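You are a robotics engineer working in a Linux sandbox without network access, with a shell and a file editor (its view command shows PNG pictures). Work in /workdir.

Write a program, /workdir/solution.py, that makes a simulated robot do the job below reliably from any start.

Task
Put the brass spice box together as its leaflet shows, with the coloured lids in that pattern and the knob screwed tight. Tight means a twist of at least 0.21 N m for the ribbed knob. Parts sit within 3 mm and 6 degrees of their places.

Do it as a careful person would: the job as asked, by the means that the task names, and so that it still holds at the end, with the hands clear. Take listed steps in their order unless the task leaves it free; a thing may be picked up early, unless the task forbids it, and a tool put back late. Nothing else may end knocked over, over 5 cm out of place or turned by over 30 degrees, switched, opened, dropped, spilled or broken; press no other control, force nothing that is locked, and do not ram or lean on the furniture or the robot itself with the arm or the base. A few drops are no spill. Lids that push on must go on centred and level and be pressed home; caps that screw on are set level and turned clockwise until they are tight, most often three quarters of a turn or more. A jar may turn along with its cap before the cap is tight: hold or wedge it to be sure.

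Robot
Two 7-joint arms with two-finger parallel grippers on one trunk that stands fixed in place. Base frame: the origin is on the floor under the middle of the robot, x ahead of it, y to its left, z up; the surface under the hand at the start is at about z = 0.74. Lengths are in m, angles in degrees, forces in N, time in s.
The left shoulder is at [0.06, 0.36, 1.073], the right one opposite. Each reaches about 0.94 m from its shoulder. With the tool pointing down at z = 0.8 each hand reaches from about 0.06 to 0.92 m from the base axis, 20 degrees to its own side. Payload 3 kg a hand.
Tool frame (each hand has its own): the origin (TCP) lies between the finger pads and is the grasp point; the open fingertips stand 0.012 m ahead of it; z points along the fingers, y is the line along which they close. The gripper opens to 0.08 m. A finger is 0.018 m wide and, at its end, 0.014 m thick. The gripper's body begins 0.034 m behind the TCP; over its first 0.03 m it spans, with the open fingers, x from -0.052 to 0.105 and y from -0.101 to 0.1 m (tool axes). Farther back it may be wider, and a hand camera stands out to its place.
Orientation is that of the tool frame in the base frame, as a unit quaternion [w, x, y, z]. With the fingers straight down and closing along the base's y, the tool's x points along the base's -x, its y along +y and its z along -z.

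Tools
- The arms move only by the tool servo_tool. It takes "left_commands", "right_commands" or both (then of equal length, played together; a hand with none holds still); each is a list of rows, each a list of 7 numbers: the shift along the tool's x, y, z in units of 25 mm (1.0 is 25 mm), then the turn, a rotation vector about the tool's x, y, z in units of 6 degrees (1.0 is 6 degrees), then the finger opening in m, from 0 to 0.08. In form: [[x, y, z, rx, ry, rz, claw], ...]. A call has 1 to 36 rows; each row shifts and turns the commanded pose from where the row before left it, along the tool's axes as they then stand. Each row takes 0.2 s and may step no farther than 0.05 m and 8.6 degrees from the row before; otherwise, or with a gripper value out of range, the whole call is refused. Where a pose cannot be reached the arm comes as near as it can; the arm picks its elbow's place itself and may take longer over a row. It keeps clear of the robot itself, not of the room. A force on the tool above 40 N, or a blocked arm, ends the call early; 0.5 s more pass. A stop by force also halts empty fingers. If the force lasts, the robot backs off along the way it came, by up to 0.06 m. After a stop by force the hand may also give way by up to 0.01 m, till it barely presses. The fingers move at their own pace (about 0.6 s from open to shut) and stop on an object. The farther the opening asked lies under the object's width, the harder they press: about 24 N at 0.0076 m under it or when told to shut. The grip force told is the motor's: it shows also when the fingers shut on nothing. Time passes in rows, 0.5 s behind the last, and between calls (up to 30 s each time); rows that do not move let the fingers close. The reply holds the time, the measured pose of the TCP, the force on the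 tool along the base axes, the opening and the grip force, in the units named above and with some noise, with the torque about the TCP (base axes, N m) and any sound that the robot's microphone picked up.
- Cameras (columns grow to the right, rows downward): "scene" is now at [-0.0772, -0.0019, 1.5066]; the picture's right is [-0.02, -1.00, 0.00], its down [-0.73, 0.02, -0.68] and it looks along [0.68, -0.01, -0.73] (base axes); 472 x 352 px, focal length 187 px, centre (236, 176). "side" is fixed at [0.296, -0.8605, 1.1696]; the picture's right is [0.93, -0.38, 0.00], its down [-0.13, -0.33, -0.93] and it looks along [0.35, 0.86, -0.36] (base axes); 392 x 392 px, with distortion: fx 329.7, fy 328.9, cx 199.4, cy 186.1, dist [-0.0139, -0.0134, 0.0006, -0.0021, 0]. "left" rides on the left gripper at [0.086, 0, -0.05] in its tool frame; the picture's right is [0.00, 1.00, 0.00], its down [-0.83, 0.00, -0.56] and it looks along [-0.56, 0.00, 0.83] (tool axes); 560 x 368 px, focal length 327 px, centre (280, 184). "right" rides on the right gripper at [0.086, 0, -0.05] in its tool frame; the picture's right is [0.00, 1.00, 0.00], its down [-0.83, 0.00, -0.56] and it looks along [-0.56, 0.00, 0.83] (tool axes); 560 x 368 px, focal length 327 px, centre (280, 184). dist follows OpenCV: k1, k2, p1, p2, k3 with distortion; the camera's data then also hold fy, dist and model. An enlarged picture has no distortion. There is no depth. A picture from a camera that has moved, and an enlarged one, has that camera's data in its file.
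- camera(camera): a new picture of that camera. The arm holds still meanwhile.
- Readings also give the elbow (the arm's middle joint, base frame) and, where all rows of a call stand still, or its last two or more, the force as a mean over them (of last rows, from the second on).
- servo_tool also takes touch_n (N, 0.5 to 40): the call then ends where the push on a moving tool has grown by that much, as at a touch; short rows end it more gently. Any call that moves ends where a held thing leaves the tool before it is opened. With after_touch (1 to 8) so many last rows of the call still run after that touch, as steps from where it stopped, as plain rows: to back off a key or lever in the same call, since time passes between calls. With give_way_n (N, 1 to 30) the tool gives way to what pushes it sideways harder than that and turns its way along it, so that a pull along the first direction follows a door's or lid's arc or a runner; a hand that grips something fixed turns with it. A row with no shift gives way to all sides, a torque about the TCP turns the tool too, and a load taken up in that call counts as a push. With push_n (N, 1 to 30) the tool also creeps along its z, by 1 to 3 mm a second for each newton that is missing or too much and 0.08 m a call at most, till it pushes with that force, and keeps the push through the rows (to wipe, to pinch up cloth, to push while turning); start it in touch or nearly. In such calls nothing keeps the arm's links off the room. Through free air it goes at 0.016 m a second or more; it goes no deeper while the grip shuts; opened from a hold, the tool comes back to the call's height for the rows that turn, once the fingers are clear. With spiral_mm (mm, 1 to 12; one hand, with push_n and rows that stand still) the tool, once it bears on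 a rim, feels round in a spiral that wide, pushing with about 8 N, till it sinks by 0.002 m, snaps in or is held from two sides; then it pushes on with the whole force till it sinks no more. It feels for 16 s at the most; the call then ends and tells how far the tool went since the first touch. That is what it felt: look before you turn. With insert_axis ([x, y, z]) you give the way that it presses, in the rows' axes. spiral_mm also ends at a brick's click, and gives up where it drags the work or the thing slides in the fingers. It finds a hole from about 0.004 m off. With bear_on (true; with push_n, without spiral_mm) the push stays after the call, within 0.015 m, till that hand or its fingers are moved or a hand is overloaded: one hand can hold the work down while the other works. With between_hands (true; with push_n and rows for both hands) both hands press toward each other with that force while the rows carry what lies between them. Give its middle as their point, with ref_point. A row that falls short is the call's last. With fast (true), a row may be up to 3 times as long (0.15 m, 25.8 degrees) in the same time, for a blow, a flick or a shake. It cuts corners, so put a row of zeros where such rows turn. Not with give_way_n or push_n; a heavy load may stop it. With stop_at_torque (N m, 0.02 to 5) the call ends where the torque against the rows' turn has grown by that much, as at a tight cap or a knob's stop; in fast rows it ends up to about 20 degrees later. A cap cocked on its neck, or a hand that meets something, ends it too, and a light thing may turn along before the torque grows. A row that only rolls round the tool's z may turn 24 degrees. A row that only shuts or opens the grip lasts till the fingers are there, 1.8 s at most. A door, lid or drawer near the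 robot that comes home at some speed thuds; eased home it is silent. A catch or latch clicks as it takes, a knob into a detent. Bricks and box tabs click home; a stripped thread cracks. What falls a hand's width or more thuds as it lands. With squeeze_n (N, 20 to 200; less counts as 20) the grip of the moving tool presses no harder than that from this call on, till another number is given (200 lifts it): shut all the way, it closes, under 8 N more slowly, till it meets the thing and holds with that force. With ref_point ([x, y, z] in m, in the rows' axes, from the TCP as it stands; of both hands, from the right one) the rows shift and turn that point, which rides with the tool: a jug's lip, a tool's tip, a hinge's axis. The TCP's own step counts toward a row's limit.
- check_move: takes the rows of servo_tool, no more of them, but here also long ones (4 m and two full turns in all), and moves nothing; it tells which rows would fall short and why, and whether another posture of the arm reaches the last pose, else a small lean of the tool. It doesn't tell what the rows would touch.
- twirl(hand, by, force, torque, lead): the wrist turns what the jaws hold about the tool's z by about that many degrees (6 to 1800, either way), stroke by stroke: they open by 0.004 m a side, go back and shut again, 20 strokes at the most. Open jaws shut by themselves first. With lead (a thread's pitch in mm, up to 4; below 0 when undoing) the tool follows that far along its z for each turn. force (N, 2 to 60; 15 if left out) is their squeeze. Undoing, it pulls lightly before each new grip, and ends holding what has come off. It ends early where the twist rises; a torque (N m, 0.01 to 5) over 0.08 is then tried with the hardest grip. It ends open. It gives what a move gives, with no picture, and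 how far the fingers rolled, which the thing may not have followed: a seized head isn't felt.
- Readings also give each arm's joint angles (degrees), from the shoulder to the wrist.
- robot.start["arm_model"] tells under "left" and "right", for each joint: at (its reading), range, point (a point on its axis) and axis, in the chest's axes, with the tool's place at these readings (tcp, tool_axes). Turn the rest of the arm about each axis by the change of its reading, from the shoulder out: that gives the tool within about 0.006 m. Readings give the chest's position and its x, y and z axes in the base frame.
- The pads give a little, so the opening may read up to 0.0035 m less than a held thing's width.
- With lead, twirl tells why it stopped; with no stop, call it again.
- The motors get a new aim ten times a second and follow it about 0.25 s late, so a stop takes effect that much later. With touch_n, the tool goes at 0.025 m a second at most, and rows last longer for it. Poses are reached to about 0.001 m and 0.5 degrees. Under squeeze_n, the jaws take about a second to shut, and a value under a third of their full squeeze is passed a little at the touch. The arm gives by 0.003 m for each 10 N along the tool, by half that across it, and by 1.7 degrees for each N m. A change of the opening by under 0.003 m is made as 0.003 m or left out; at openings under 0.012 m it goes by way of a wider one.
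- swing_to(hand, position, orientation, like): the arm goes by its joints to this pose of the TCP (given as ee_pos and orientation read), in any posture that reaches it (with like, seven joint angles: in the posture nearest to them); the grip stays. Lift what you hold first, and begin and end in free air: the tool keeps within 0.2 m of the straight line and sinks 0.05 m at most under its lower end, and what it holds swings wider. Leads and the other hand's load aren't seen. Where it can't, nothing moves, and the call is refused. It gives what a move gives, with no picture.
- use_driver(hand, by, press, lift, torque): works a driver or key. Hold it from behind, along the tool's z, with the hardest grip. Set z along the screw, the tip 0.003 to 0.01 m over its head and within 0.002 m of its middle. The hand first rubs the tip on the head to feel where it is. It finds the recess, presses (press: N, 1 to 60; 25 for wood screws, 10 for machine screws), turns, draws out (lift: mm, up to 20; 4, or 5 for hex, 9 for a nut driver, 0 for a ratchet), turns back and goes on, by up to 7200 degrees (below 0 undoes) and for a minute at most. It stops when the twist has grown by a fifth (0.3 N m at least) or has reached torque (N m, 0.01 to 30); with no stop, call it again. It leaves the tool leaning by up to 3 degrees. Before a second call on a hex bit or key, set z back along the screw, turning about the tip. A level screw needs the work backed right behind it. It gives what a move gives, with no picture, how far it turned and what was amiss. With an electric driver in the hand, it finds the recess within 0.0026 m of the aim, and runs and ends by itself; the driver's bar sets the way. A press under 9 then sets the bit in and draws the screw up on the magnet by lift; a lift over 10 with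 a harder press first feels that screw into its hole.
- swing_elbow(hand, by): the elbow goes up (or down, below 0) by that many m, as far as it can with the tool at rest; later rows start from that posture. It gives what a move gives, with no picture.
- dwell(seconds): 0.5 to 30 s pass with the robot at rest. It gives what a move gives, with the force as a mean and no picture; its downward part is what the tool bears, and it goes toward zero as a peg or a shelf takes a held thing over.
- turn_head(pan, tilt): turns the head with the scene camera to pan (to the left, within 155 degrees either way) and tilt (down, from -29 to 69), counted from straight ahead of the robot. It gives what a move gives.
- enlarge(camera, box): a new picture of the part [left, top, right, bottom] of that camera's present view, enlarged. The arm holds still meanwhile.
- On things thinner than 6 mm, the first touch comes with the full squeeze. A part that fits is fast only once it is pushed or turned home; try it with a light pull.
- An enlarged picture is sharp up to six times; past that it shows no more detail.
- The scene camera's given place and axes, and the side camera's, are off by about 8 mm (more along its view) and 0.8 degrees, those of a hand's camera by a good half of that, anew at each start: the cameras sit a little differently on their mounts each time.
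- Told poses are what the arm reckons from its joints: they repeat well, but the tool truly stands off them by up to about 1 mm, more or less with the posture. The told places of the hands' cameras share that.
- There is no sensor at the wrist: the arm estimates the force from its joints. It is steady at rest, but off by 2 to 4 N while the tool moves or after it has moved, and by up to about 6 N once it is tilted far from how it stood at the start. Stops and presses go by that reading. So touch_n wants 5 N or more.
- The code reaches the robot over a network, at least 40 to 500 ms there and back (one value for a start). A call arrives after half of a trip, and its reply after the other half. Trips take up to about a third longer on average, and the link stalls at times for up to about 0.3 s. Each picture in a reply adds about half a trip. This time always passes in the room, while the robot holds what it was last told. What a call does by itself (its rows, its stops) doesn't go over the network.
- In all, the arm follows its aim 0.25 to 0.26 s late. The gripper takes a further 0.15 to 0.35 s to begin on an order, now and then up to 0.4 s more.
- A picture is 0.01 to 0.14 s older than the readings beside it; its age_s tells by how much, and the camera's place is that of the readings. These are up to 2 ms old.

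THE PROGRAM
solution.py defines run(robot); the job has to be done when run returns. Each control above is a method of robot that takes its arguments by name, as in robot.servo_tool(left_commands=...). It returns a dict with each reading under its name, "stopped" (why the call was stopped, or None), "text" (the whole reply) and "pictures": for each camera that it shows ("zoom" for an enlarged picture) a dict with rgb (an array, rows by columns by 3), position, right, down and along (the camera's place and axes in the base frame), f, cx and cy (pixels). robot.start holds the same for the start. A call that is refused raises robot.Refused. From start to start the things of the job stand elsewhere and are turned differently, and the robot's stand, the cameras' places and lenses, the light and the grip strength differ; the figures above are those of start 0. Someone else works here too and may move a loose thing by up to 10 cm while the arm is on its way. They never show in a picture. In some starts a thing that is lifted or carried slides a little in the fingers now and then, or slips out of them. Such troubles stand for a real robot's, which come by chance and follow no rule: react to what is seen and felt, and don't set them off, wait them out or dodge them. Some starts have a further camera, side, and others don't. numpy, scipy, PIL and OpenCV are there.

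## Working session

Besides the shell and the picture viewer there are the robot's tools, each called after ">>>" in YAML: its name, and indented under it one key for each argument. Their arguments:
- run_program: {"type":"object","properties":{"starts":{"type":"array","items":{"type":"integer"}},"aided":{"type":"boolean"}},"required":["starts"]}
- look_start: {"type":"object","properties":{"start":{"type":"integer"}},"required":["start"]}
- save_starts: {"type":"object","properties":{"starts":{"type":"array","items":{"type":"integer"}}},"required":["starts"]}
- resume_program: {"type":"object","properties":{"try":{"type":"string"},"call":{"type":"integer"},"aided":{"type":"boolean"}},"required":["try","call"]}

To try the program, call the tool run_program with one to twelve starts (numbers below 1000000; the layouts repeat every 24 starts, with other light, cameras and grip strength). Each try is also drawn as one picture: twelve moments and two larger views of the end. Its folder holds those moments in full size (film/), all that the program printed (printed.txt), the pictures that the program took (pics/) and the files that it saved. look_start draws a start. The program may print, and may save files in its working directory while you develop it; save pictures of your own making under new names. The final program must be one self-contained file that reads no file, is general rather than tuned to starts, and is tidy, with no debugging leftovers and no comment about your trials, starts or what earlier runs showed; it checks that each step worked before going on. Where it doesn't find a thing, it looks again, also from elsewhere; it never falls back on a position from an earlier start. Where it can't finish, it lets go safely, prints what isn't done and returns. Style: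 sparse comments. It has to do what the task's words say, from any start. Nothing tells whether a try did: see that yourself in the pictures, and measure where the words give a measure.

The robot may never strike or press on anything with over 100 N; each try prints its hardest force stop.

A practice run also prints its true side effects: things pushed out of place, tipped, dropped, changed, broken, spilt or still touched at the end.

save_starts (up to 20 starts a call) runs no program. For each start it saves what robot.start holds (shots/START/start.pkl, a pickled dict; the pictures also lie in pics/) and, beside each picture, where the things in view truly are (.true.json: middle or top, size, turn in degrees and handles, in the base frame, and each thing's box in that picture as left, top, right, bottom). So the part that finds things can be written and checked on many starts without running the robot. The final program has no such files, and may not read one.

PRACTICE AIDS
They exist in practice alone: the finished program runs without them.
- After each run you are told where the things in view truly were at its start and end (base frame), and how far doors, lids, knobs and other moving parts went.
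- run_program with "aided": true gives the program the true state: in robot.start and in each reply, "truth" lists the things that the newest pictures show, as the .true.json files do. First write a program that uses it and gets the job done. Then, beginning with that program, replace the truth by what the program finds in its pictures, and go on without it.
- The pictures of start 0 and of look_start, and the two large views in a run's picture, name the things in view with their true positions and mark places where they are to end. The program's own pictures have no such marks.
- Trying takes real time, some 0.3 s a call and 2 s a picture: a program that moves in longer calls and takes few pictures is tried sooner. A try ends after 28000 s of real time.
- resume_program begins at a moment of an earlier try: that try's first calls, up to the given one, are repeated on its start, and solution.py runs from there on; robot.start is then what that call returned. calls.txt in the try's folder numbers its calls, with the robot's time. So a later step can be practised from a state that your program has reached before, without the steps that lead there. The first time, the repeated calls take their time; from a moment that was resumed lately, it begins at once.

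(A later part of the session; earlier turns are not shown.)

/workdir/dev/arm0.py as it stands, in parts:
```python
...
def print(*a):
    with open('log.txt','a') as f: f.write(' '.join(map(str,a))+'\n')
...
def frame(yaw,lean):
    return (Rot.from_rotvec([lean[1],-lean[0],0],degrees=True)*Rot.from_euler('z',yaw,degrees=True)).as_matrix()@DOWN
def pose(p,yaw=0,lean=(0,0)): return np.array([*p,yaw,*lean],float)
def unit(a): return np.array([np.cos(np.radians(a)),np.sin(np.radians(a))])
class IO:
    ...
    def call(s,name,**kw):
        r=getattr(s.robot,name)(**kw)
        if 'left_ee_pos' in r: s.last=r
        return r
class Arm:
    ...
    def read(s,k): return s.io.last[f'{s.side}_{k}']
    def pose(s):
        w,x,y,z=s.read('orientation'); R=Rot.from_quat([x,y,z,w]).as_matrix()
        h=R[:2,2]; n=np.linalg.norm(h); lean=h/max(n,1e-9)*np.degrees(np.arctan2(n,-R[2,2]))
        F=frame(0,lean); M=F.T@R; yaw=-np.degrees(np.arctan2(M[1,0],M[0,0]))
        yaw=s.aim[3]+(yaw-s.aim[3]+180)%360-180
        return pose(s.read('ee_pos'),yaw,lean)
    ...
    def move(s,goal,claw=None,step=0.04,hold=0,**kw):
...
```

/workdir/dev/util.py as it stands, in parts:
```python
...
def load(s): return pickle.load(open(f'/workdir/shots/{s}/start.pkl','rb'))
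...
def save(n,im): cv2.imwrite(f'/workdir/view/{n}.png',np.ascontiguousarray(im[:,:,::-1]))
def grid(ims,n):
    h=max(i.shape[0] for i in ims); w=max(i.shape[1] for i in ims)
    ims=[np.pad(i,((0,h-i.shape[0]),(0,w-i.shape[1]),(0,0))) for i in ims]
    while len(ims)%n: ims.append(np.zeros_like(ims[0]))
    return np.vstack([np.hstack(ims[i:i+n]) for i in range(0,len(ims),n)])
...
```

View /workdir/view/a.png

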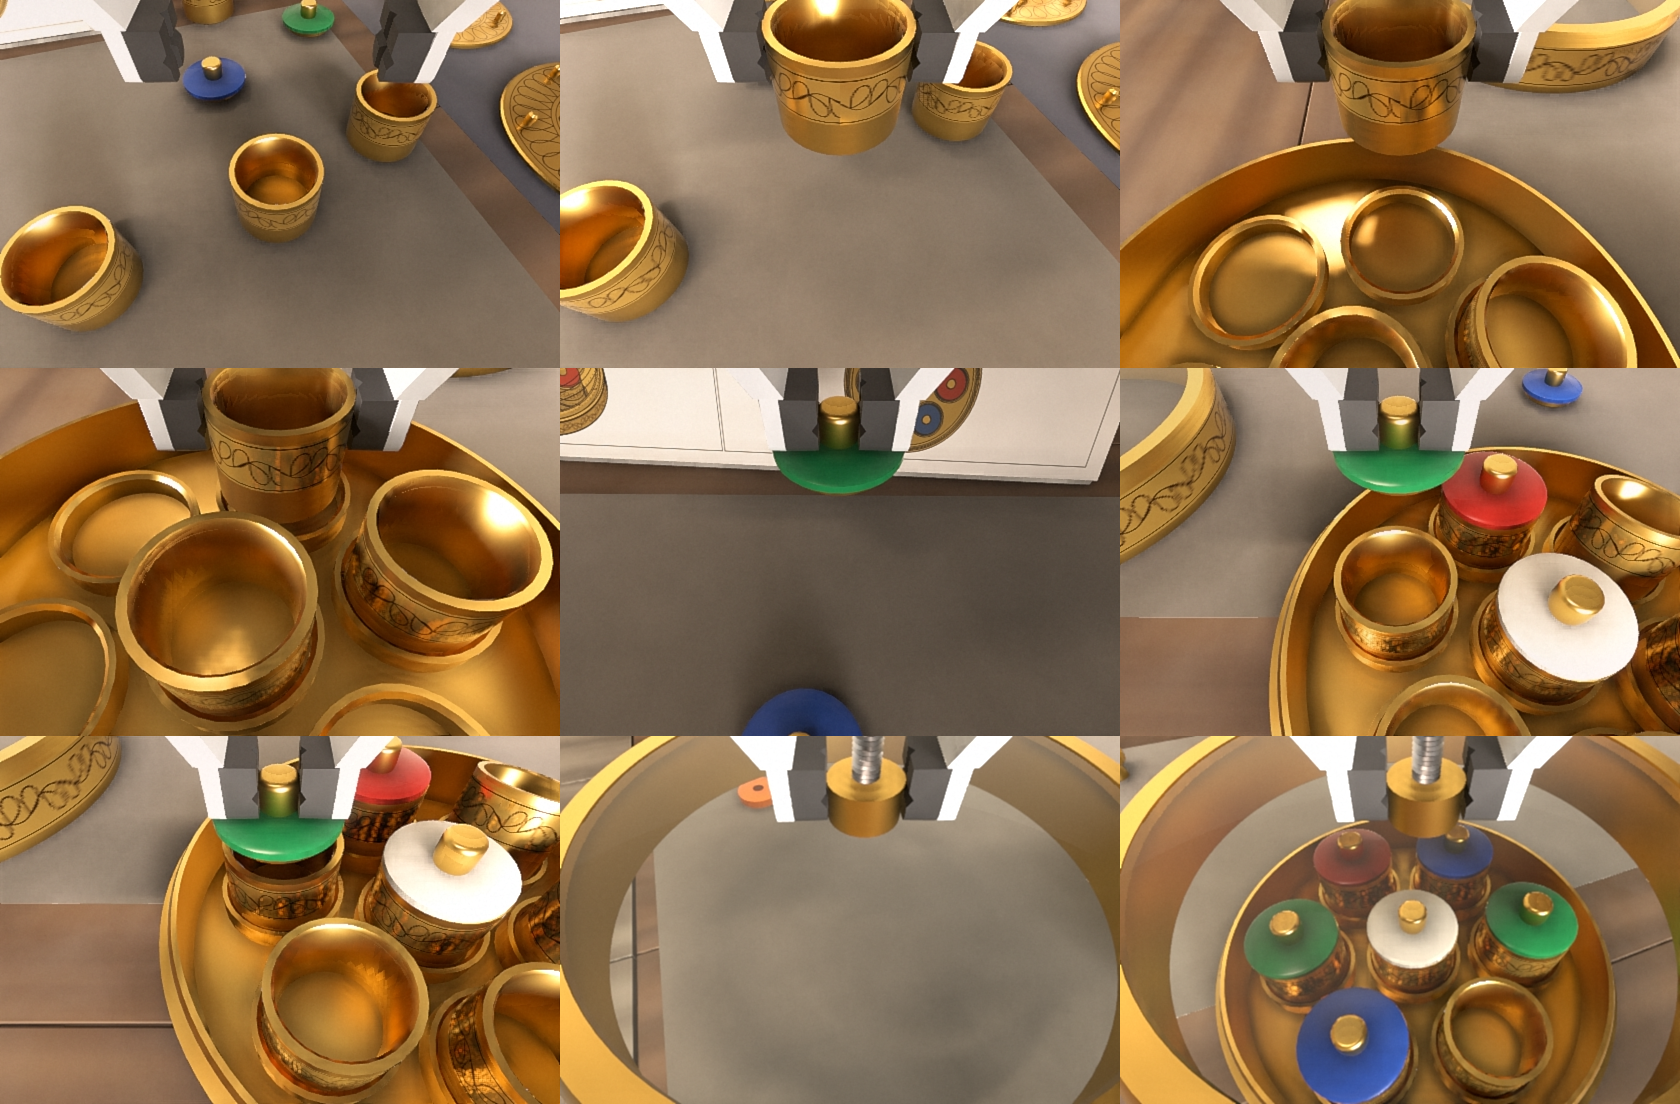

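```bash
cd /workdir/dev && tail -3 ../runs/008_start0/calls.txt | cut -c1-200; cat > e5.py <<'E'
def run(robot):
    io=IO(robot); L,R=Arm(io,'left'),Arm(io,'right')
    def shot(a,name):
        r=io.call('camera',camera=a.side); p=r['pictures'][a.side]; p['side']=a.side; p['tool']=a.pose(); p['opening']=a.read('opening'); p['truth']=r.get('truth')
        pickle.dump(p,open(name+'.pkl','wb')); return p
    def cov(p): return [(t['name'][-5:],t['centre'],t['yaw'],t['tilt']) for t in p['truth'] if 'cover' in t['name'] or 'tin' in t['name']]
    def txt(r): return [l for l in r['text'].split('\n') if not l.startswith(('left_','right_','chest','head','clock','left joints','right joints'))]
    a=L; stud=np.array([0.485,-0.001])
    def take(xy,zg,name):
        xy=np.array(xy)
        a.move(pose([*xy,0.88],-20),claw=0.06);a.move(pose([*xy,0.83],-20),claw=0.06,hold=1); shot(a,name+'_a')
        a.move(pose([*xy,0.82],-90),hold=1); shot(a,name+'_a2'); a.move(pose([*xy,zg],-90),step=0.02); a.move(a.aim,claw=0); a.move(a.aim,claw=0.06)
        a.move(pose([*xy,0.80],-90)); a.move(pose([*xy,0.80],0)); a.move(pose([*xy,zg],0),step=0.02); a.move(a.aim,claw=0)
        a.move(pose([*xy,0.88],0),step=0.02); shot(a,name+'_b')
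    take([0.764,0.260],0.7535,'washer')
    a.move(pose([*(stud+[0.03,0]),0.86],0),hold=1); shot(a,'washer_c')
    a.move(pose([*stud,0.86],0)); a.move(pose([*stud,0.847],0),hold=1); shot(a,'washer_d')
    r=a.move(pose([*stud,0.824],0),step=0.002,touch_n=6)
    if a.pose()[2]>0.832:
        r=io.call('servo_tool',left_commands=[[0,0,0,0,0,0,0.0]]*3,push_n=6,spiral_mm=3); print(txt(r),a.pose().round(4)); a.aim=a.pose()
    shot(a,'washer_e'); a.move(a.aim,claw=0.05); a.move(pose([*stud,0.88],0)); print(cov(shot(a,'washer_f')))
    take([0.744,0.171],0.763,'knob')
    a.move(pose([*(stud+[0.03,0]),0.87],0),hold=1); shot(a,'knob_c')
    a.move(pose([*stud,0.87],0)); a.move(pose([*stud,0.858],0),hold=1); shot(a,'knob_d')
    r=a.move(pose([*stud,0.84],0),step=0.002,touch_n=6); shot(a,'knob_e')
    for i in range(3):
        r=io.call('twirl',hand='left',by=1800,lead=1.25,torque=0.35); print(txt(r),a.pose().round(4),a.read('opening'),r['clock']); a.aim=a.pose(); print(cov(shot(a,f'knob_t{i}')))
E
cat arm0.py e5.py > ../solution.py
```

```text
260 335.8 s servo_tool
261 337.5 s servo_tool
262 337.6 s camera
```

>>> resume_program:
  try: "008_start0"
  call: 261
  aided: true

```text
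start 0: the program ran to its end; ended at 586 s after 51 calls; force stops 1, the hardest at 40 N; side effects: none; picture: runs/009_start0/film.png
truly, at the start (base frame, m): round spice tin middle [0.485, -0.001, 0.755], turned 14.0 degrees; spice cup middle [0.741, 0.031, 0.757], turned -170.0 degrees; spice cup middle [0.546, -0.264, 0.757], turned 83.0 degrees; spice cup middle [0.611, -0.266, 0.757], turned 71.0 degrees; spice cup middle [0.602, -0.175, 0.757], turned 74.0 degrees; spice cup middle [0.637, -0.343, 0.757], turned 154.0 degrees; spice cup middle [0.376, -0.217, 0.757], turned 130.0 degrees; spice cup middle [0.815, -0.278, 0.757], turned 46.0 degrees; white cup lid middle [0.653, 0.027, 0.75], turned 79.0 degrees; red cup lid middle [0.396, -0.301, 0.75], turned -120.0 degrees; green cup lid middle [0.759, -0.072, 0.75], turned 61.0 degrees; blue cup lid middle [0.717, -0.259, 0.75], turned 178.0 degrees; red cup lid middle [0.942, -0.275, 0.75], turned -29.0 degrees; green cup lid middle [0.765, -0.349, 0.75], turned -14.0 degrees; blue cup lid middle [0.676, -0.058, 0.75], turned -164.0 degrees; glazed cover middle [0.598, 0.251, 0.773], turned -89.0 degrees
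truly, at the end (base frame, m): round spice tin middle [0.485, 0.0, 0.755], turned 14.0 degrees; spice cup middle [0.525, -0.04, 0.761], turned -21.0 degrees; spice cup middle [0.54, 0.014, 0.761], turned 101.0 degrees; spice cup middle [0.5, 0.054, 0.761], turned -179.0 degrees; spice cup middle [0.446, 0.04, 0.761], turned 134.0 degrees; spice cup middle [0.431, -0.014, 0.761], turned 72.0 degrees; spice cup middle [0.486, 0.0, 0.761], turned 164.0 degrees; spice cup middle [0.47, -0.054, 0.761], turned 104.0 degrees; white cup lid middle [0.486, 0.001, 0.782], turned 78.0 degrees; red cup lid middle [0.54, 0.014, 0.782], turned -120.0 degrees; green cup lid middle [0.5, 0.054, 0.782], turned 60.0 degrees; blue cup lid middle [0.446, 0.041, 0.782], turned 179.0 degrees; red cup lid middle [0.942, -0.275, 0.75], turned -29.0 degrees; green cup lid middle [0.47, -0.053, 0.782], turned -14.0 degrees; blue cup lid middle [0.525, -0.04, 0.782], turned -167.0 degrees; glazed cover middle [0.485, 0.0, 0.795], turned -53.0 degrees
```

```bash
cd /workdir/runs && sed -E 's/ t ([0-9.]+) \[.*$/ t \1/' 009_start0/log.txt | cut -c1-520 | tail -42 | grep -v '0.8[08]*, -\?[0-9]*0.0, 0.0, 0.0'; cd ../dev;  cat > /tmp/v.py <<'E'
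import sys; sys.path.insert(0,'/workdir/dev')
from util import *
def q(s,n): return pickle.load(open(f'/workdir/runs/009_start{s}/{n}.pkl','rb'))
save('a',grid([q(0,n)['rgb'][::-1,::-1][:260,80:480] for n in ('washer_a','washer_b','washer_c','washer_d','washer_e','washer_f','knob_a','knob_c','knob_d','knob_e','knob_t0','knob_t2')],4))
E
python /tmp/v.py
```

```text
move left [0.764, 0.26, 0.83, -20.0, 0.0, 0.0] err [ 0.2 -0.1  0. ] [-0.17  0.02  0.11] F [0.6, -1.1, 0.8] -0.13 op 0.0597 0.1 None t 341.4
move left [0.764, 0.26, 0.82, -90.0, 0.0, 0.0] err [-0.2 -0.1  0.2] [ 0.   -0.08 -0.08] F [-0.8, -1.0, 0.4] 0.11 op 0.0597 0.1 None t 344.4
move left [0.764, 0.26, 0.7535, -90.0, 0.0, 0.0] err [ 0.3 -0.9 -0.1] [ 0.08 -0.08 -0.08] F [-0.7, -0.7, 0.3] -0.1 op 0.0597 0.1 None t 346.1
move left [0.764, 0.26, 0.7535, -90.0, 0.0, 0.0] err [ 0.2 -0.7 -0.2] [ 0.08  0.   -0.16] F [-0.5, -0.8, 0.5] -0.18 op 0.03 23.9 None t 347.8
move left [0.764, 0.26, 0.7535, -90.0, 0.0, 0.0] err [ 0.3 -0.7 -0.2] [ 0.08  0.   -0.16] F [-0.3, -0.7, 0.1] -0.17 op 0.06 0.1 None t 349.3
move left [0.764, 0.26, 0.7535, 0.0, 0.0, 0.0] err [-0.2  0.1 -0.7] [ 0.   -0.34 -0.11] F [-0.8, -1.6, 2.4] -0.04 op 0.06 0.0 stopped in row 3 (left hand): the force on the tool passed its limit at 40 N (the readings are from after the stop); the commanded pose is now the measured one t 355.0
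   !! ["left joints allow a turn about the tool's z of: [240.0, -130.0]", 'stops so far: 1, the hardest at 40 N', 'stopped in row 3 (left hand): the force on the tool passed its limit at 40 N (the readings are from after the stop); the commanded pose is now the measured one']
move left [0.7638, 0.2601, 0.7528, 0.0, -0.3438, -0.1146] err [-0.1  0.2 -0.1] [0. 0. 0.] F [-0.8, -1.4, 2.8] -0.03 op 0.03 24.5 None t 356.5
move left [0.515, -0.001, 0.86, 0.0, 0.0, 0.0] err [-0.5  0.1  0.4] [ 0.   -0.11 -0.11] F [0.7, 0.0, 0.0] 0.05 op 0.03 23.6 None t 361.7
move left [0.485, -0.001, 0.86, 0.0, 0.0, 0.0] err [ 0.1  1.  -0.2] [ 0.   -0.11 -0.11] F [-0.8, 0.6, -0.7] -0.05 op 0.03 24.2 None t 362.8
move left [0.485, -0.001, 0.847, 0.0, 0.0, 0.0] err [-0.3  0.6 -0.1] [ 0.   -0.11 -0.11] F [-0.4, -1.1, -0.2] -0.03 op 0.03 23.8 None t 363.9
move left [0.485, -0.001, 0.824, 0.0, 0.0, 0.0] err [-0.3  0.   0.6] [ 0.   -0.23 -0.11] F [0.9, -0.3, 2.2] 0.06 op 0.03 24.6 None t 367.2
move left [0.485, -0.001, 0.824, 0.0, 0.0, 0.0] err [-0.4  0.1  0.5] [ 0.   -0.23 -0.11] F [1.1, -0.5, 1.3] 0.06 op 0.0502 0.0 None t 368.7
[('e tin', [0.486, 0.0, 0.755], 15.0, 0), ('cover', [0.485, -0.001, 0.795], -90.0, 0)]
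move left [0.744, 0.171, 0.83, -20.0, 0.0, 0.0] err [-0.5  0.1  0.4] [-0.04  0.23 -0.04] F [-0.8, -0.3, 0.1] -0.15 op 0.06 0.0 None t 374.0
move left [0.744, 0.171, 0.82, -90.0, 0.0, 0.0] err [-0.3  0.3  0.1] [-0.16 -0.16  0.  ] F [-0.4, -3.2, 0.3] 0.04 op 0.06 0.0 None t 376.9
move left [0.744, 0.171, 0.763, -90.0, 0.0, 0.0] err [-0.2  0.3  1.2] [-0.16  0.    0.  ] F [1.6, -1.2, 0.8] 0.0 op 0.06 0.0 None t 378.5
move left [0.744, 0.171, 0.763, -90.0, 0.0, 0.0] err [-0.3  0.1  0.6] [-0.16 -0.16  0.  ] F [1.2, -1.2, 1.4] -0.23 op 0.0289 24.0 None t 380.5
move left [0.744, 0.171, 0.763, -90.0, 0.0, 0.0] err [-0.3  0.1  0.6] [-0.16 -0.16  0.  ] F [1.5, -1.2, 0.7] -0.24 op 0.06 0.1 None t 381.8
move left [0.744, 0.171, 0.763, 0.0, 0.0, 0.0] err [0.3 0.  0.9] [-0.23  0.11 -0.34] F [-0.9, -1.4, 0.8] -0.16 op 0.06 0.0 None t 387.0
move left [0.744, 0.171, 0.763, 0.0, 0.0, 0.0] err [0.2 0.2 0.9] [-0.23  0.11 -0.34] F [-0.8, -1.3, 0.3] -0.11 op 0.0289 24.1 None t 389.0
move left [0.515, -0.001, 0.87, 0.0, 0.0, 0.0] err [-0.2  0.4  1.2] [-0.11  0.    0.11] F [0.8, 0.0, -1.1] 0.05 op 0.0289 24.2 None t 393.6
move left [0.485, -0.001, 0.87, 0.0, 0.0, 0.0] err [0.3 0.8 1.3] [-0.11 -0.11  0.11] F [-0.8, -0.6, -1.3] 0.01 op 0.0289 24.6 None t 394.9
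move left [0.485, -0.001, 0.858, 0.0, 0.0, 0.0] err [-0.1  0.1  1.2] [-0.11  0.    0.11] F [0.3, -1.9, -2.1] -0.17 op 0.0289 23.8 None t 396.0
move left [0.485, -0.001, 0.84, 0.0, 0.0, 0.0] err [-0.5  0.4 11.8] [-0.11 -0.11  0.11] F [-0.1, -1.8, 0.0] -0.18 op 0.0289 23.4 stopped in row 6 (left hand): the force on the tool changed by as much as was asked; the commanded pose now lies on the row's line, as far along as the tool got t 398.2
   !! ["left joints allow a turn about the tool's z of: [290.0, -120.0]", 'stops so far: 1, the hardest at 40 N', "stopped in row 6 (left hand): the force on the tool changed by as much as was asked; the commanded pose now lies on the row's line, as far along as the tool got"]
['stops so far: 1, the hardest at 40 N', 'fingers rolled: 1170.0', 'strokes: 7'] [ 4.84400e-01 -5.00000e-04  8.49700e-01  8.93517e+01  8.06000e-02
 -8.15000e-02] 0.0445 463.0
[('e tin', [0.485, 0.0, 0.755], 15.0, 0), ('cover', [0.485, 0.0, 0.795], -97.0, 0)]
['stops so far: 1, the hardest at 40 N', 'fingers rolled: 900.0', 'strokes: 6'] [4.84800e-01 9.00000e-04 8.46500e-01 8.88655e+01 1.60000e-03 1.62100e-01] 0.0445 524.8
[('e tin', [0.485, 0.0, 0.755], 15.0, 0), ('cover', [0.485, 0.001, 0.795], -106.0, 0)]
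['stops so far: 1, the hardest at 40 N', 'fingers rolled: 430.0', 'strokes: 7'] [4.85600e-01 1.00000e-04 8.46000e-01 1.98529e+02 3.97000e-01 4.13100e-01] 0.0445 585.7
[('e tin', [0.485, 0.0, 0.755], 14.0, 0), ('cover', [0.485, 0.0, 0.795], -53.0, 0)]
```

View /workdir/view/a.png

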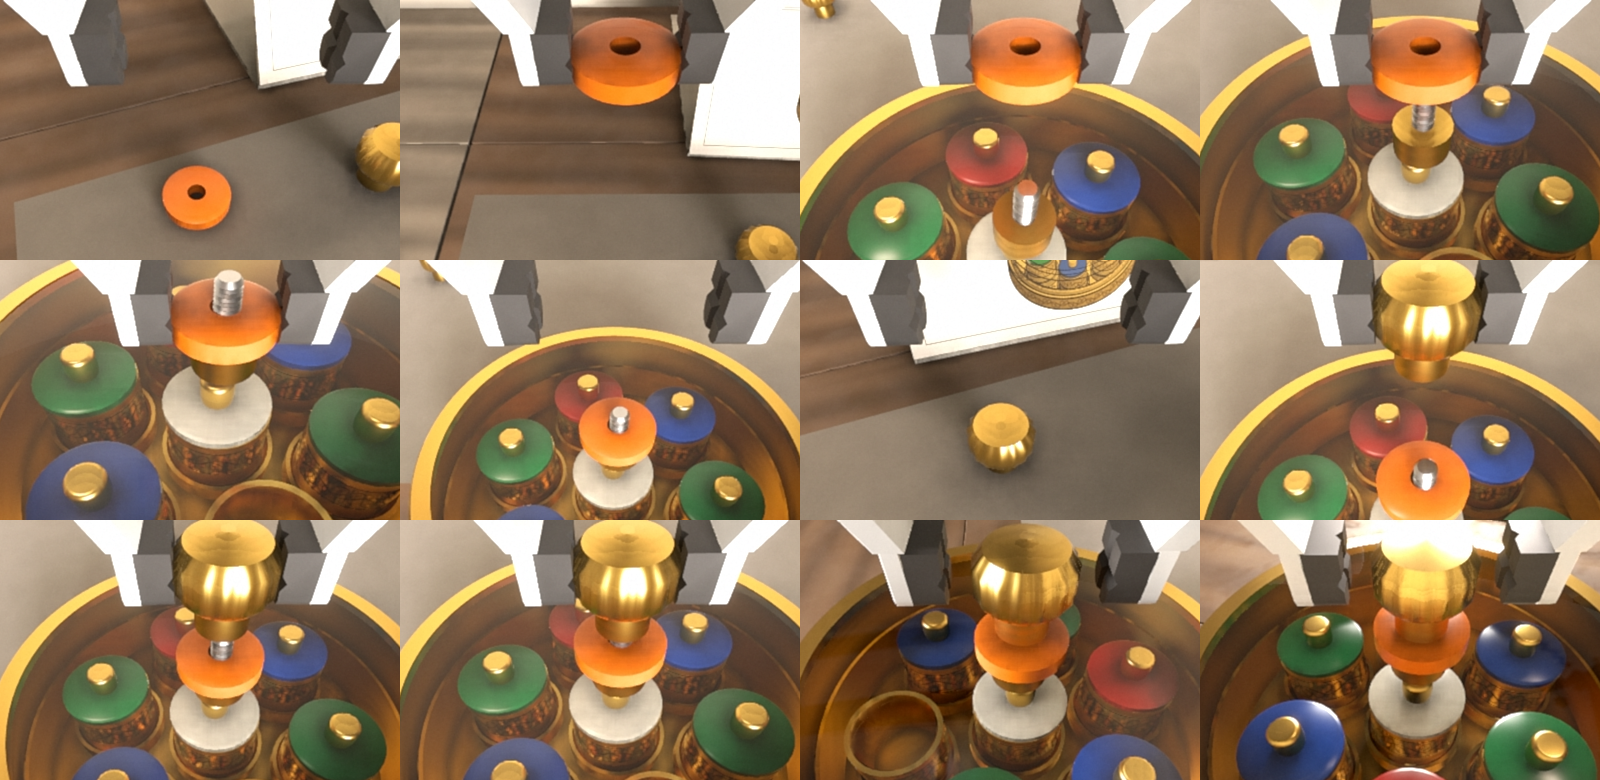

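```bash
cd /workdir/dev && head -3 ../runs/009_start0/calls.txt; tail -9 ../runs/009_start0/calls.txt | cut -c1-200; cat > e6.py <<'E'
def run(robot):
    io=IO(robot); L,R=Arm(io,'left'),Arm(io,'right')
    def shot(a,name):
        r=io.call('camera',camera=a.side); p=r['pictures'][a.side]; p['side']=a.side; p['tool']=a.pose(); p['opening']=a.read('opening'); p['truth']=r.get('truth')
        pickle.dump(p,open(name+'.pkl','wb')); return p
    def cov(p): return [(t['name'][-5:],t['centre'],t['yaw'],t['tilt']) for t in p['truth'] if 'cover' in t['name'] or 'tin' in t['name']]
    def txt(r): return [l for l in r['text'].split('\n') if not l.startswith(('left_','right_','chest','head','clock','left joints','right joints'))]
    print(robot.start['text']); print(list(robot.start.keys()))
    stud=np.array([0.485,0.0])
    d=unit(-110); tilt=60; lean=-d*tilt; yaw=70+180
    tip=np.array([*(stud+0.090*d),0.801]); z=frame(yaw,lean)[:,2]
    R.move(pose([0.42,-0.3,0.95],70),claw=0.0)
    g=pose(tip-0.012*z+[0,0,0.04],70,lean); R.move(g); shot(R,'r0')
    r=io.call('camera',camera='scene'); pickle.dump(r['pictures']['scene'],open('scene.pkl','wb'))
    g=g.copy(); g[2]-=0.05; R.move(g,step=0.004,touch_n=8); shot(R,'r1')
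    Rm=frame(R.aim[3],R.aim[4:]); ax=Rm.T@[0,0,-1]
    r=io.call('servo_tool',right_commands=[[0,0,0,0,0,0,0.0]]*8,push_n=12,insert_axis=[float(v) for v in ax],bear_on=True); print(txt(r),R.pose().round(4),R.read('wrist_force'))
    print(cov(shot(L,'k0')))
    for i in range(2):
        r=io.call('twirl',hand='left',by=900,lead=1.25,torque=0.35); print(r['text']); print(cov(shot(L,f'k{i+1}')))
E
cat arm0.py e6.py > ../solution.py
```

```text
1 2.2 s servo_tool
2 5.7 s servo_tool
3 5.9 s camera
304 396.1 s camera
305 398.2 s servo_tool
306 398.3 s camera
307 463.0 s twirl
308 463.2 s camera
309 524.8 s twirl
310 525.0 s camera
311 585.7 s twirl
312 586.0 s camera
```

```bash
cd /workdir/dev && cat > e7.py <<'E'
def run(robot):
    io=IO(robot); L,R=Arm(io,'left'),Arm(io,'right')
    def shot(a,name):
        r=io.call('camera',camera=a.side); p=r['pictures'][a.side]; p['side']=a.side; p['tool']=a.pose(); p['opening']=a.read('opening'); p['truth']=r.get('truth')
        pickle.dump(p,open(name+'.pkl','wb')); return p
    def cov(p): return [(t['name'][-5:],t['centre'],t['yaw'],t['tilt']) for t in p['truth'] if 'cover' in t['name'] or 'tin' in t['name']]
    def txt(r): return [l for l in r['text'].split('\n') if not l.startswith(('left_','right_','chest','head','clock','left joints','right joints','stops so'))]
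    print(robot.start['text']); print(list(robot.start.keys()))
    a=L
    g=a.aim.copy(); g[3]=100; g[4:]=0; a.move(g); a.move(g,claw=0)
    for i in range(14):
        r=io.call('servo_tool',left_commands=[[0,0,0,0,0,0,0]]*(6 if i==0 else 2)+[[0,0,0,0,0,1,0.0]]*3+[[0,0,0,0,0,0,0]]*2,push_n=15,bear_on=True)
        a.aim=a.pose(); print(i,a.aim.round(4).tolist(),a.read('wrist_force'),a.read('wrist_torque'),a.read('opening'),a.read('joint angles')[-1],txt(r),cov(shot(a,f'k{i}')))
E
cat arm0.py e7.py > ../solution.py
```

```text
(no output)
```

>>> resume_program:
  try: "009_start0"
  call: 309
  aided: true

```text
start 0: the program ran to its end; ended at 438 s after 30 calls; force stops 1, the hardest at 40 N; side effects: spice cover is still touched; picture: runs/010_start0/film.png
truly, at the start (base frame, m): round spice tin middle [0.485, -0.001, 0.755], turned 14.0 degrees; spice cup middle [0.741, 0.031, 0.757], turned -170.0 degrees; spice cup middle [0.546, -0.264, 0.757], turned 83.0 degrees; spice cup middle [0.611, -0.266, 0.757], turned 71.0 degrees; spice cup middle [0.602, -0.175, 0.757], turned 74.0 degrees; spice cup middle [0.637, -0.343, 0.757], turned 154.0 degrees; spice cup middle [0.376, -0.217, 0.757], turned 130.0 degrees; spice cup middle [0.815, -0.278, 0.757], turned 46.0 degrees; white cup lid middle [0.653, 0.027, 0.75], turned 79.0 degrees; red cup lid middle [0.396, -0.301, 0.75], turned -120.0 degrees; green cup lid middle [0.759, -0.072, 0.75], turned 61.0 degrees; blue cup lid middle [0.717, -0.259, 0.75], turned 178.0 degrees; red cup lid middle [0.942, -0.275, 0.75], turned -29.0 degrees; green cup lid middle [0.765, -0.349, 0.75], turned -14.0 degrees; blue cup lid middle [0.676, -0.058, 0.75], turned -164.0 degrees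; glazed cover middle [0.598, 0.251, 0.773], turned -89.0 degrees
truly, at the end (base frame, m): round spice tin middle [0.486, -0.001, 0.755], turned 15.0 degrees; spice cup middle [0.526, -0.04, 0.761], turned -21.0 degrees; spice cup middle [0.541, 0.014, 0.761], turned 102.0 degrees; spice cup middle [0.501, 0.054, 0.761], turned -179.0 degrees; spice cup middle [0.446, 0.04, 0.761], turned 134.0 degrees; spice cup middle [0.432, -0.014, 0.761], turned 73.0 degrees; spice cup middle [0.486, 0.0, 0.761], turned 164.0 degrees; spice cup middle [0.471, -0.054, 0.761], turned 104.0 degrees; white cup lid middle [0.487, 0.0, 0.782], turned 79.0 degrees; red cup lid middle [0.541, 0.014, 0.782], turned -120.0 degrees; green cup lid middle [0.501, 0.054, 0.782], turned 60.0 degrees; blue cup lid middle [0.446, 0.04, 0.782], turned 179.0 degrees; red cup lid middle [0.942, -0.275, 0.75], turned -29.0 degrees; green cup lid middle [0.471, -0.054, 0.782], turned -14.0 degrees; blue cup lid middle [0.526, -0.04, 0.782], turned -167.0 degrees; glazed cover middle [0.487, -0.002, 0.795], turned -90.0 degrees
```

```bash
cd /workdir/runs && cut -c1-400 010_start0/log.txt
```

```text
clock: 400.5
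left_ee_pos: [0.4846, -0.0003, 0.8581]
left_orientation: [0.001, -0.001, 1.0, 0.001]
left_wrist_force: [-0.8, -1.3, 1.0]
left_mean force: [-0.84, -1.36, 1.03]
left_wrist_torque: [0.2, 0.23, 0.19]
left_opening: 0.0
left_gripper_force: 18.5
left_joint angles: [44.7, 20.6, -4.3, 125.9, 2.5, 33.5, 38.8]
left_elbow: [0.1978, 0.232, 1.3399]
right_ee_pos: [0.4013, -0.4479, 1.0505]
right_orientation: [-0.003, -0.002, 1.0, 0.0]
right_wrist_force: [-0.9, 1.2, 1.4]
right_mean force: [-0.97, 1.26, 1.37]
right_wrist_torque: [-0.03, 0.03, -0.1]
right_opening: 0.0802
right_gripper_force: 0.2
right_joint angles: [19.3, -39.5, -31.8, 153.4, -22.0, 63.8, 3.8]
right_elbow: [-0.064, -0.4501, 1.3609]
chest position: [0.0001, -0.0001, 1.0731]
chest axes: [[1.0, 0.0, 0.0], [0.0, 1.0, 0.0], [0.0, 0.0, 1.0]]
head pan, tilt: [-1.2, 46.9]
stops so far: 1, the hardest at 40 N
fingers rolled: 0.0
strokes: 0
stopped: the jaws are shut, and hold nothing
['stopped', 'text', 'clock', 'left_ee_pos', 'left_orientation', 'left_wrist_force', 'left_mean force', 'left_wrist_torque', 'left_opening', 'left_gripper_force', 'left_joint angles', 'left_elbow', 'right_ee_pos', 'right_orientation', 'right_wrist_force', 'right_mean force', 'right_wrist_torque', 'right_opening', 'right_gripper_force', 'right_joint angles', 'right_elbow', 'chest position', 'chest a
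move left [0.4846, -0.0003, 0.8581, 100.0, 0.0, 0.0] err [ 0.4 -0.3  0.6] [ 0.14  0.01 -0.16] F [0.1, -1.1, 0.2] -0.01 op 0.0 18.8 None t 403.8 [83.3, 28.0, -42.4, 124.5, 31.0, 38.1, 119.2]
move left [0.4846, -0.0003, 0.8581, 100.0, 0.0, 0.0] err [ 0.  -0.6  0. ] [-0.18  0.16  0.01] F [-0.1, -1.8, 0.7] -0.07 op 0.0 19.1 None t 404.6 [83.3, 28.1, -42.3, 124.5, 30.8, 38.1, 119.2]
0 [0.4852, -0.0012, 0.8414, 81.8115, 0.1269, -0.4964] [-0.7, -2.1, 13.2] [0.44, 0.16, -0.11] 0.0 101.5 [] [('e tin', [0.486, 0.0, 0.755], 15.0, 0), ('cover', [0.486, -0.001, 0.795], -90.0, 0)]
1 [0.4851, -0.0015, 0.8414, 64.0108, 0.0486, -0.5102] [-6.2, 0.5, 22.7] [0.29, 0.17, 0.07] 0.0 85.8 [] [('e tin', [0.486, 0.0, 0.755], 15.0, 0), ('cover', [0.486, -0.001, 0.795], -90.0, 0)]
2 [0.4852, -0.0021, 0.8415, 45.9007, -0.1378, -0.556] [-3.4, -0.2, 15.8] [0.23, 0.1, 0.0] 0.0 69.8 [] [('e tin', [0.486, 0.0, 0.755], 15.0, 0), ('cover', [0.486, -0.001, 0.795], -90.0, 0)]
3 [0.485, -0.0023, 0.8414, 28.0169, 0.111, -0.4449] [-6.0, 0.4, 15.6] [0.06, 0.09, 0.07] 0.0 54.2 [] [('e tin', [0.486, 0.0, 0.755], 15.0, 0), ('cover', [0.486, -0.001, 0.795], -90.0, 0)]
4 [0.485, -0.0025, 0.8414, 9.87, 0.1438, -0.3327] [-3.2, -0.5, 15.5] [0.4, 0.25, -0.19] 0.0 38.4 [] [('e tin', [0.486, 0.0, 0.755], 15.0, 0), ('cover', [0.486, -0.001, 0.795], -90.0, 0)]
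5 [0.4849, -0.0023, 0.8414, -8.0243, 0.0822, -0.465] [-3.6, -0.3, 15.4] [0.28, 0.1, -0.05] 0.0 22.3 [] [('e tin', [0.486, -0.001, 0.755], 15.0, 0), ('cover', [0.486, -0.002, 0.795], -90.0, 0)]
6 [0.4849, -0.002, 0.8414, -26.1267, 0.008, -0.4725] [-4.3, -0.3, 13.4] [0.17, 0.1, 0.0] 0.0 6.2 [] [('e tin', [0.486, -0.001, 0.755], 15.0, 0), ('cover', [0.486, -0.002, 0.795], -90.0, 0)]
7 [0.4847, -0.0018, 0.8414, -44.1559, 0.0401, -0.5107] [-3.6, -0.1, 15.7] [-0.08, 0.17, -0.09] 0.0 -10.0 [] [('e tin', [0.486, -0.001, 0.755], 15.0, 0), ('cover', [0.486, -0.002, 0.795], -90.0, 0)]
8 [0.4848, -0.0016, 0.8414, -62.1043, 0.019, -0.4126] [-4.1, 0.0, 14.4] [0.26, 0.21, -0.22] 0.0 -26.0 [] [('e tin', [0.486, -0.001, 0.755], 15.0, 0), ('cover', [0.486, -0.002, 0.795], -90.0, 0)]
9 [0.485, -0.0013, 0.8414, -80.3448, 0.1149, -0.3969] [-4.9, 4.5, 14.8] [0.09, 0.01, -0.16] 0.0 -42.2 [] [('e tin', [0.486, -0.001, 0.755], 15.0, 0), ('cover', [0.487, -0.002, 0.795], -90.0, 0)]
10 [0.4852, -0.0015, 0.8414, -98.4369, 0.1378, -0.3352] [-2.7, 0.0, 13.3] [-0.01, 0.17, -0.2] 0.0 -58.3 [] [('e tin', [0.486, -0.001, 0.755], 15.0, 0), ('cover', [0.487, -0.002, 0.795], -90.0, 0)]
11 [0.4853, -0.0015, 0.8415, -115.9892, -0.1093, -0.4737] [-0.5, -1.5, 13.2] [0.33, 0.48, 0.01] 0.0 -74.3 [] [('e tin', [0.486, -0.001, 0.755], 15.0, 0), ('cover', [0.487, -0.002, 0.795], -90.0, 0)]
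12 [0.4852, -0.0016, 0.8416, -134.2048, 0.1784, -0.4223] [1.4, -0.7, 5.0] [-0.11, 0.38, -0.03] 0.0 -90.3 [] [('e tin', [0.486, -0.001, 0.755], 15.0, 0), ('cover', [0.487, -0.002, 0.795], -90.0, 0)]
13 [0.4853, -0.0016, 0.8415, -152.3444, -0.0017, -0.4725] [-1.2, 0.4, 15.6] [0.15, 0.33, -0.12] 0.0 -106.6 [] [('e tin', [0.486, -0.001, 0.755], 15.0, 0), ('cover', [0.487, -0.002, 0.795], -90.0, 0)]
```

```bash
cd /workdir/dev && python - <<'E'
s=open('e5.py').read()
head=s[:s.index("    for i in range(3):")].replace("0.7535,'washer'","0.7545,'washer'").replace("step=0.02); a.move(a.aim,claw=0)","step=0.01); a.move(a.aim,claw=0)").replace("'left_','right_','chest'","'left_','right_','stops so','chest'")
open('e5h.py','w').write(head)
open('e7.py','w').write('''    for by in (1080,900):
        r=io.call('twirl',hand='left',by=by,lead=1.25); print(r['text'].split('head pan')[1],r['stopped'],a.pose().round(4),a.read('opening'),r['clock']); a.aim=a.pose(); print(cov(shot(a,f'knob_t{by}')))
    g=a.aim.copy(); g[3]=100; g[4:]=0; a.move(g); a.move(g,claw=0)
    for i in range(14):
        r=io.call('servo_tool',left_commands=[[0,0,0,0,0,0,0]]*(6 if i==0 else 2)+[[0,0,0,0,0,1,0.0]]*3+[[0,0,0,0,0,0,0]]*2,push_n=15,bear_on=True)
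        a.aim=a.pose(); print(i,a.aim.round(4).tolist(),a.read('wrist_force'),a.read('wrist_torque'),a.read('opening'),a.read('joint angles')[-1],txt(r),cov(shot(a,f'k{i}')))
''')
E
cat arm0.py e5h.py e7.py > ../solution.py
```

```text
(no output)
```

>>> resume_program:
  try: "008_start0"
  call: 261
  aided: true

```text
start 0: the program ran to its end; ended at 442 s after 79 calls; force stops 0; side effects: spice cover is still touched; picture: runs/011_start0/film.png
truly, at the start (base frame, m): round spice tin middle [0.485, -0.001, 0.755], turned 14.0 degrees; spice cup middle [0.741, 0.031, 0.757], turned -170.0 degrees; spice cup middle [0.546, -0.264, 0.757], turned 83.0 degrees; spice cup middle [0.611, -0.266, 0.757], turned 71.0 degrees; spice cup middle [0.602, -0.175, 0.757], turned 74.0 degrees; spice cup middle [0.637, -0.343, 0.757], turned 154.0 degrees; spice cup middle [0.376, -0.217, 0.757], turned 130.0 degrees; spice cup middle [0.815, -0.278, 0.757], turned 46.0 degrees; white cup lid middle [0.653, 0.027, 0.75], turned 79.0 degrees; red cup lid middle [0.396, -0.301, 0.75], turned -120.0 degrees; green cup lid middle [0.759, -0.072, 0.75], turned 61.0 degrees; blue cup lid middle [0.717, -0.259, 0.75], turned 178.0 degrees; red cup lid middle [0.942, -0.275, 0.75], turned -29.0 degrees; green cup lid middle [0.765, -0.349, 0.75], turned -14.0 degrees; blue cup lid middle [0.676, -0.058, 0.75], turned -164.0 degrees; glazed cover middle [0.598, 0.251, 0.773], turned -89.0 degrees
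truly, at the end (base frame, m): round spice tin middle [0.486, 0.0, 0.755], turned 15.0 degrees; spice cup middle [0.526, -0.04, 0.761], turned -21.0 degrees; spice cup middle [0.541, 0.014, 0.761], turned 102.0 degrees; spice cup middle [0.501, 0.054, 0.761], turned -179.0 degrees; spice cup middle [0.446, 0.04, 0.761], turned 134.0 degrees; spice cup middle [0.432, -0.014, 0.761], turned 73.0 degrees; spice cup middle [0.486, 0.0, 0.761], turned 164.0 degrees; spice cup middle [0.471, -0.054, 0.761], turned 104.0 degrees; white cup lid middle [0.487, 0.001, 0.782], turned 79.0 degrees; red cup lid middle [0.541, 0.015, 0.782], turned -120.0 degrees; green cup lid middle [0.501, 0.054, 0.782], turned 60.0 degrees; blue cup lid middle [0.446, 0.041, 0.782], turned 179.0 degrees; red cup lid middle [0.942, -0.275, 0.75], turned -29.0 degrees; green cup lid middle [0.471, -0.053, 0.782], turned -14.0 degrees; blue cup lid middle [0.526, -0.04, 0.782], turned -167.0 degrees; glazed cover middle [0.487, -0.001, 0.795], turned -90.0 degrees
```

```bash
cd /workdir/runs && tail -30 011_start0/log.txt | cut -c1-260
```

```text
move left [0.485, -0.001, 0.87, 0.0, 0.0, 0.0] err [-0.5  0.5  0.1] [ 0.11  0.   -0.11] F [-1.4, -0.7, -0.8] 0.04 op 0.0 18.6 None t 394.8 [44.1, 19.1, -3.7, 126.0, 2.3, 34.8, 38.8]
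move left [0.485, -0.001, 0.858, 0.0, 0.0, 0.0] err [-0.7  0.2  0.3] [ 0.11 -0.11 -0.11] F [-0.5, -1.8, -0.9] -0.18 op 0.0 18.1 None t 395.9 [44.0, 20.6, -3.5, 125.9, 2.5, 33.6, 38.7]
move left [0.485, -0.001, 0.84, 0.0, 0.0, 0.0] err [0.3 0.2 1.7] [ 0.11 -0.11 -0.11] F [-0.9, -1.3, 1.4] 0.02 op 0.0 19.5 stopped in row 10 (left hand): the force on the tool changed by as much as was asked; the commanded pose now lies on the row's line, as fa
   !! ["left joints allow a turn about the tool's z of: [290.0, -120.0]", "stopped in row 10 (left hand): the force on the tool changed by as much as was asked; the commanded pose now lies on the row's line, as far along as the tool got"]
, tilt: [-1.2, 46.9]
fingers rolled: 0.0
strokes: 0
stopped: the jaws are shut, and hold nothing the jaws are shut, and hold nothing [ 4.853e-01 -8.000e-04  8.417e-01  1.146e-01 -1.145e-01 -1.147e-01] 0.0 401.6
[('e tin', [0.486, 0.0, 0.755], 15.0, 0), ('cover', [0.485, -0.001, 0.795], -90.0, 0)]
, tilt: [-1.2, 46.9]
fingers rolled: 0.0
strokes: 0
stopped: the jaws are shut, and hold nothing the jaws are shut, and hold nothing [ 4.853e-01 -8.000e-04  8.417e-01  1.146e-01 -1.145e-01 -1.147e-01] 0.0 404.0
[('e tin', [0.486, 0.0, 0.755], 15.0, 0), ('cover', [0.485, -0.001, 0.795], -90.0, 0)]
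move left [0.4853, -0.0008, 0.8417, 100.0, 0.0, 0.0] err [0.2 0.5 0.1] [-0.02 -0.25  0.06] F [0.2, -1.5, 0.1] -0.06 op 0.0 18.8 None t 407.5 [80.6, 29.7, -39.3, 124.0, 31.9, 36.7, 118.6]
move left [0.4853, -0.0008, 0.8417, 100.0, 0.0, 0.0] err [-0.1  0.1 -0.2] [-0.34 -0.03  0.32] F [0.2, -1.2, 0.2] -0.18 op 0.0 18.4 None t 408.4 [80.6, 29.8, -39.3, 124.0, 31.6, 36.7, 118.6]
0 [0.4852, -0.0017, 0.8414, 81.8115, 0.4098, 0.0519] [-0.6, 1.1, 15.4] [-0.02, 0.47, -0.16] 0.0 102.9 [] [('e tin', [0.486, 0.0, 0.755], 15.0, 0), ('cover', [0.486, -0.001, 0.795], -90.0, 0)]
1 [0.4851, -0.0027, 0.8413, 64.1079, 0.4736, -0.1089] [-0.6, -2.1, 13.2] [0.16, 0.27, -0.18] 0.0 87.2 [] [('e tin', [0.486, 0.0, 0.755], 15.0, 0), ('cover', [0.486, -0.001, 0.795], -90.0, 0)]
2 [0.485, -0.0031, 0.8413, 45.9007, 0.2395, -0.2718] [-5.9, -0.9, 16.4] [0.0, 0.17, -0.16] 0.0 71.0 [] [('e tin', [0.486, 0.0, 0.755], 15.0, 0), ('cover', [0.486, -0.001, 0.795], -90.0, 0)]
3 [0.485, -0.0035, 0.8414, 27.6556, 0.4725, -0.0017] [-6.0, -2.4, 16.0] [0.18, 0.17, -0.01] 0.0 55.4 [] [('e tin', [0.486, 0.0, 0.755], 15.0, 0), ('cover', [0.486, -0.001, 0.795], -90.0, 0)]
4 [0.4851, -0.0037, 0.8414, 9.7558, 0.4666, -0.0752] [-5.6, -1.8, 14.0] [-0.03, 0.05, -0.19] 0.0 39.4 [] [('e tin', [0.486, 0.0, 0.755], 15.0, 0), ('cover', [0.486, -0.001, 0.795], -90.0, 0)]
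5 [0.4853, -0.0035, 0.8414, -8.2611, 0.3265, -0.2535] [-2.3, -1.5, 15.0] [-0.26, 0.03, -0.08] 0.0 23.1 [] [('e tin', [0.486, 0.0, 0.755], 15.0, 0), ('cover', [0.487, -0.001, 0.795], -90.0, 0)]
6 [0.485, -0.0035, 0.8414, -26.1267, 0.2831, -0.301] [-3.5, -2.9, 13.7] [0.24, 0.42, -0.05] 0.0 7.2 [] [('e tin', [0.486, 0.0, 0.755], 15.0, 0), ('cover', [0.487, -0.001, 0.795], -90.0, 0)]
7 [0.4852, -0.0036, 0.8414, -44.0497, 0.0633, -0.1492] [-3.7, -1.2, 14.6] [0.11, 0.14, -0.12] 0.0 -8.8 [] [('e tin', [0.486, 0.0, 0.755], 15.0, 0), ('cover', [0.487, -0.001, 0.795], -90.0, 0)]
8 [0.4851, -0.0035, 0.8414, -62.2616, 0.0, 0.0] [-4.4, -2.7, 15.7] [0.22, 0.25, -0.02] 0.0 -25.0 [] [('e tin', [0.486, 0.0, 0.755], 15.0, 0), ('cover', [0.487, -0.001, 0.795], -90.0, 0)]
9 [0.4851, -0.0033, 0.8416, -80.3448, 0.2627, -0.2218] [-4.7, -1.3, 16.7] [0.0, 0.29, -0.01] 0.0 -41.1 [] [('e tin', [0.486, 0.0, 0.755], 15.0, 0), ('cover', [0.487, -0.001, 0.795], -90.0, 0)]
10 [0.4852, -0.0031, 0.8415, -98.1885, 0.2482, 0.0634] [-10.2, 3.0, 26.2] [-0.17, 0.32, -0.18] 0.0 -56.8 [] [('e tin', [0.486, 0.0, 0.755], 15.0, 0), ('cover', [0.487, -0.001, 0.795], -90.0, 0)]
11 [0.4852, -0.0032, 0.8414, -116.4022, 0.3759, -0.1714] [-2.2, -2.4, 15.3] [0.0, 0.2, 0.08] 0.0 -73.3 [] [('e tin', [0.486, 0.0, 0.755], 15.0, 0), ('cover', [0.487, -0.001, 0.795], -90.0, 0)]
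12 [0.4852, -0.0034, 0.8415, -134.0993, 0.422, 0.1787] [-2.6, -1.8, 12.7] [0.05, 0.12, -0.06] 0.0 -88.7 [] [('e tin', [0.486, 0.0, 0.755], 15.0, 0), ('cover', [0.487, -0.001, 0.795], -90.0, 0)]
13 [0.485, -0.0034, 0.8415, -152.2332, 0.5273, -0.2237] [-2.1, -2.5, 14.4] [0.18, 0.46, -0.15] 0.0 -105.0 [] [('e tin', [0.486, 0.0, 0.755], 15.0, 0), ('cover', [0.487, -0.001, 0.795], -90.0, 0)]
```

```bash
cd /workdir/dev; sed -E 's/ t ([0-9.]+) \[.*$/ t \1/' ../runs/011_start0/log.txt | cut -c1-200 | sed -n '16,30p';  cat > /tmp/v.py <<'E'
import sys; sys.path.insert(0,'/workdir/dev')
from util import *
def q(s,n): return pickle.load(open(f'/workdir/runs/0{s:02d}_start0/{n}.pkl','rb'))
save('a',grid([q(s,n)['rgb'][::-1,::-1] for s in (9,11) for n in ('washer_b','knob_a','knob_a2')],3))
E
python /tmp/v.py
```

```text
   !! ["left joints allow a turn about the tool's z of: [290.0, -120.0]", "stopped in row 12 (left hand): the force on the tool changed by as much as was asked; the commanded pose now lies on the row'
move left [0.4858, -0.0015, 0.8264, 0.0, -0.1146, 0.0] err [0. 0. 0.] [0. 0. 0.] F [0.2, -0.5, 1.0] -0.09 op 0.0498 0.0 None t 368.9
move left [0.485, -0.001, 0.88, 0.0, 0.0, 0.0] err [-0.2  0.1 -0.5] [ 0.   -0.11  0.  ] F [0.7, -1.0, -0.9] -0.06 op 0.0498 0.0 None t 370.0
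[('e tin', [0.486, 0.0, 0.755], 15.0, 0), ('cover', [0.485, -0.001, 0.795], -90.0, 0)]
move left [0.744, 0.171, 0.88, -20.0, 0.0, 0.0] err [-0.6  0.   0.7] [-0.15  0.03 -0.47] F [0.8, -2.0, 0.9] 0.05 op 0.0597 0.0 None t 372.6
move left [0.744, 0.171, 0.83, -20.0, 0.0, 0.0] err [-0.7  0.4  0. ] [ 0.08  0.17 -0.38] F [0.3, 0.4, -0.6] -0.13 op 0.0597 0.1 None t 373.8
move left [0.744, 0.171, 0.82, -90.0, 0.0, 0.0] err [-0.6  0.1  0.2] [ 0.16  0.24 -0.08] F [0.2, -3.6, 1.5] -0.07 op 0.0597 0.0 None t 376.7
move left [0.744, 0.171, 0.763, -90.0, 0.0, 0.0] err [-0.3  0.   0.4] [ 0.16  0.24 -0.08] F [0.6, -1.9, 0.6] -0.06 op 0.0597 0.0 None t 378.9
move left [0.744, 0.171, 0.763, -90.0, 0.0, 0.0] err [-0.5  0.1  0. ] [ 0.16  0.24 -0.08] F [1.2, -1.8, 0.8] -0.06 op 0.0289 23.8 None t 380.3
move left [0.744, 0.171, 0.763, -90.0, 0.0, 0.0] err [-0.5  0.1  0. ] [ 0.16  0.24 -0.08] F [0.9, -1.7, 0.4] -0.05 op 0.06 0.1 None t 381.8
move left [0.744, 0.171, 0.8, -90.0, 0.0, 0.0] err [-0.8  1.  -0.4] [ 0.16  0.24 -0.08] F [0.5, -2.0, 1.4] -0.06 op 0.06 0.0 None t 382.6
move left [0.744, 0.171, 0.8, 0.0, 0.0, 0.0] err [-0.8  0.3  0.4] [ 0.23  0.23 -0.23] F [0.6, -1.1, 1.3] -0.03 op 0.06 0.1 None t 385.7
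move left [0.744, 0.171, 0.763, 0.0, 0.0, 0.0] err [-0.5  0.1  0.4] [ 0.11  0.23 -0.23] F [0.1, -1.7, 0.8] 0.09 op 0.06 0.1 None t 387.1
move left [0.744, 0.171, 0.763, 0.0, 0.0, 0.0] err [-0.7  0.3 -0.4] [ 0.11  0.23 -0.23] F [-0.1, -2.3, 0.9] 0.11 op 0.0289 23.9 None t 389.1
move left [0.744, 0.171, 0.88, 0.0, 0.0, 0.0] err [-0.6  0.1  1.2] [ 0.11  0.34 -0.23] F [-0.3, -1.2, -0.1] -0.07 op 0.0 18.7 stopped in row 6 (left hand): the held thing left the tool; the commanded 
```

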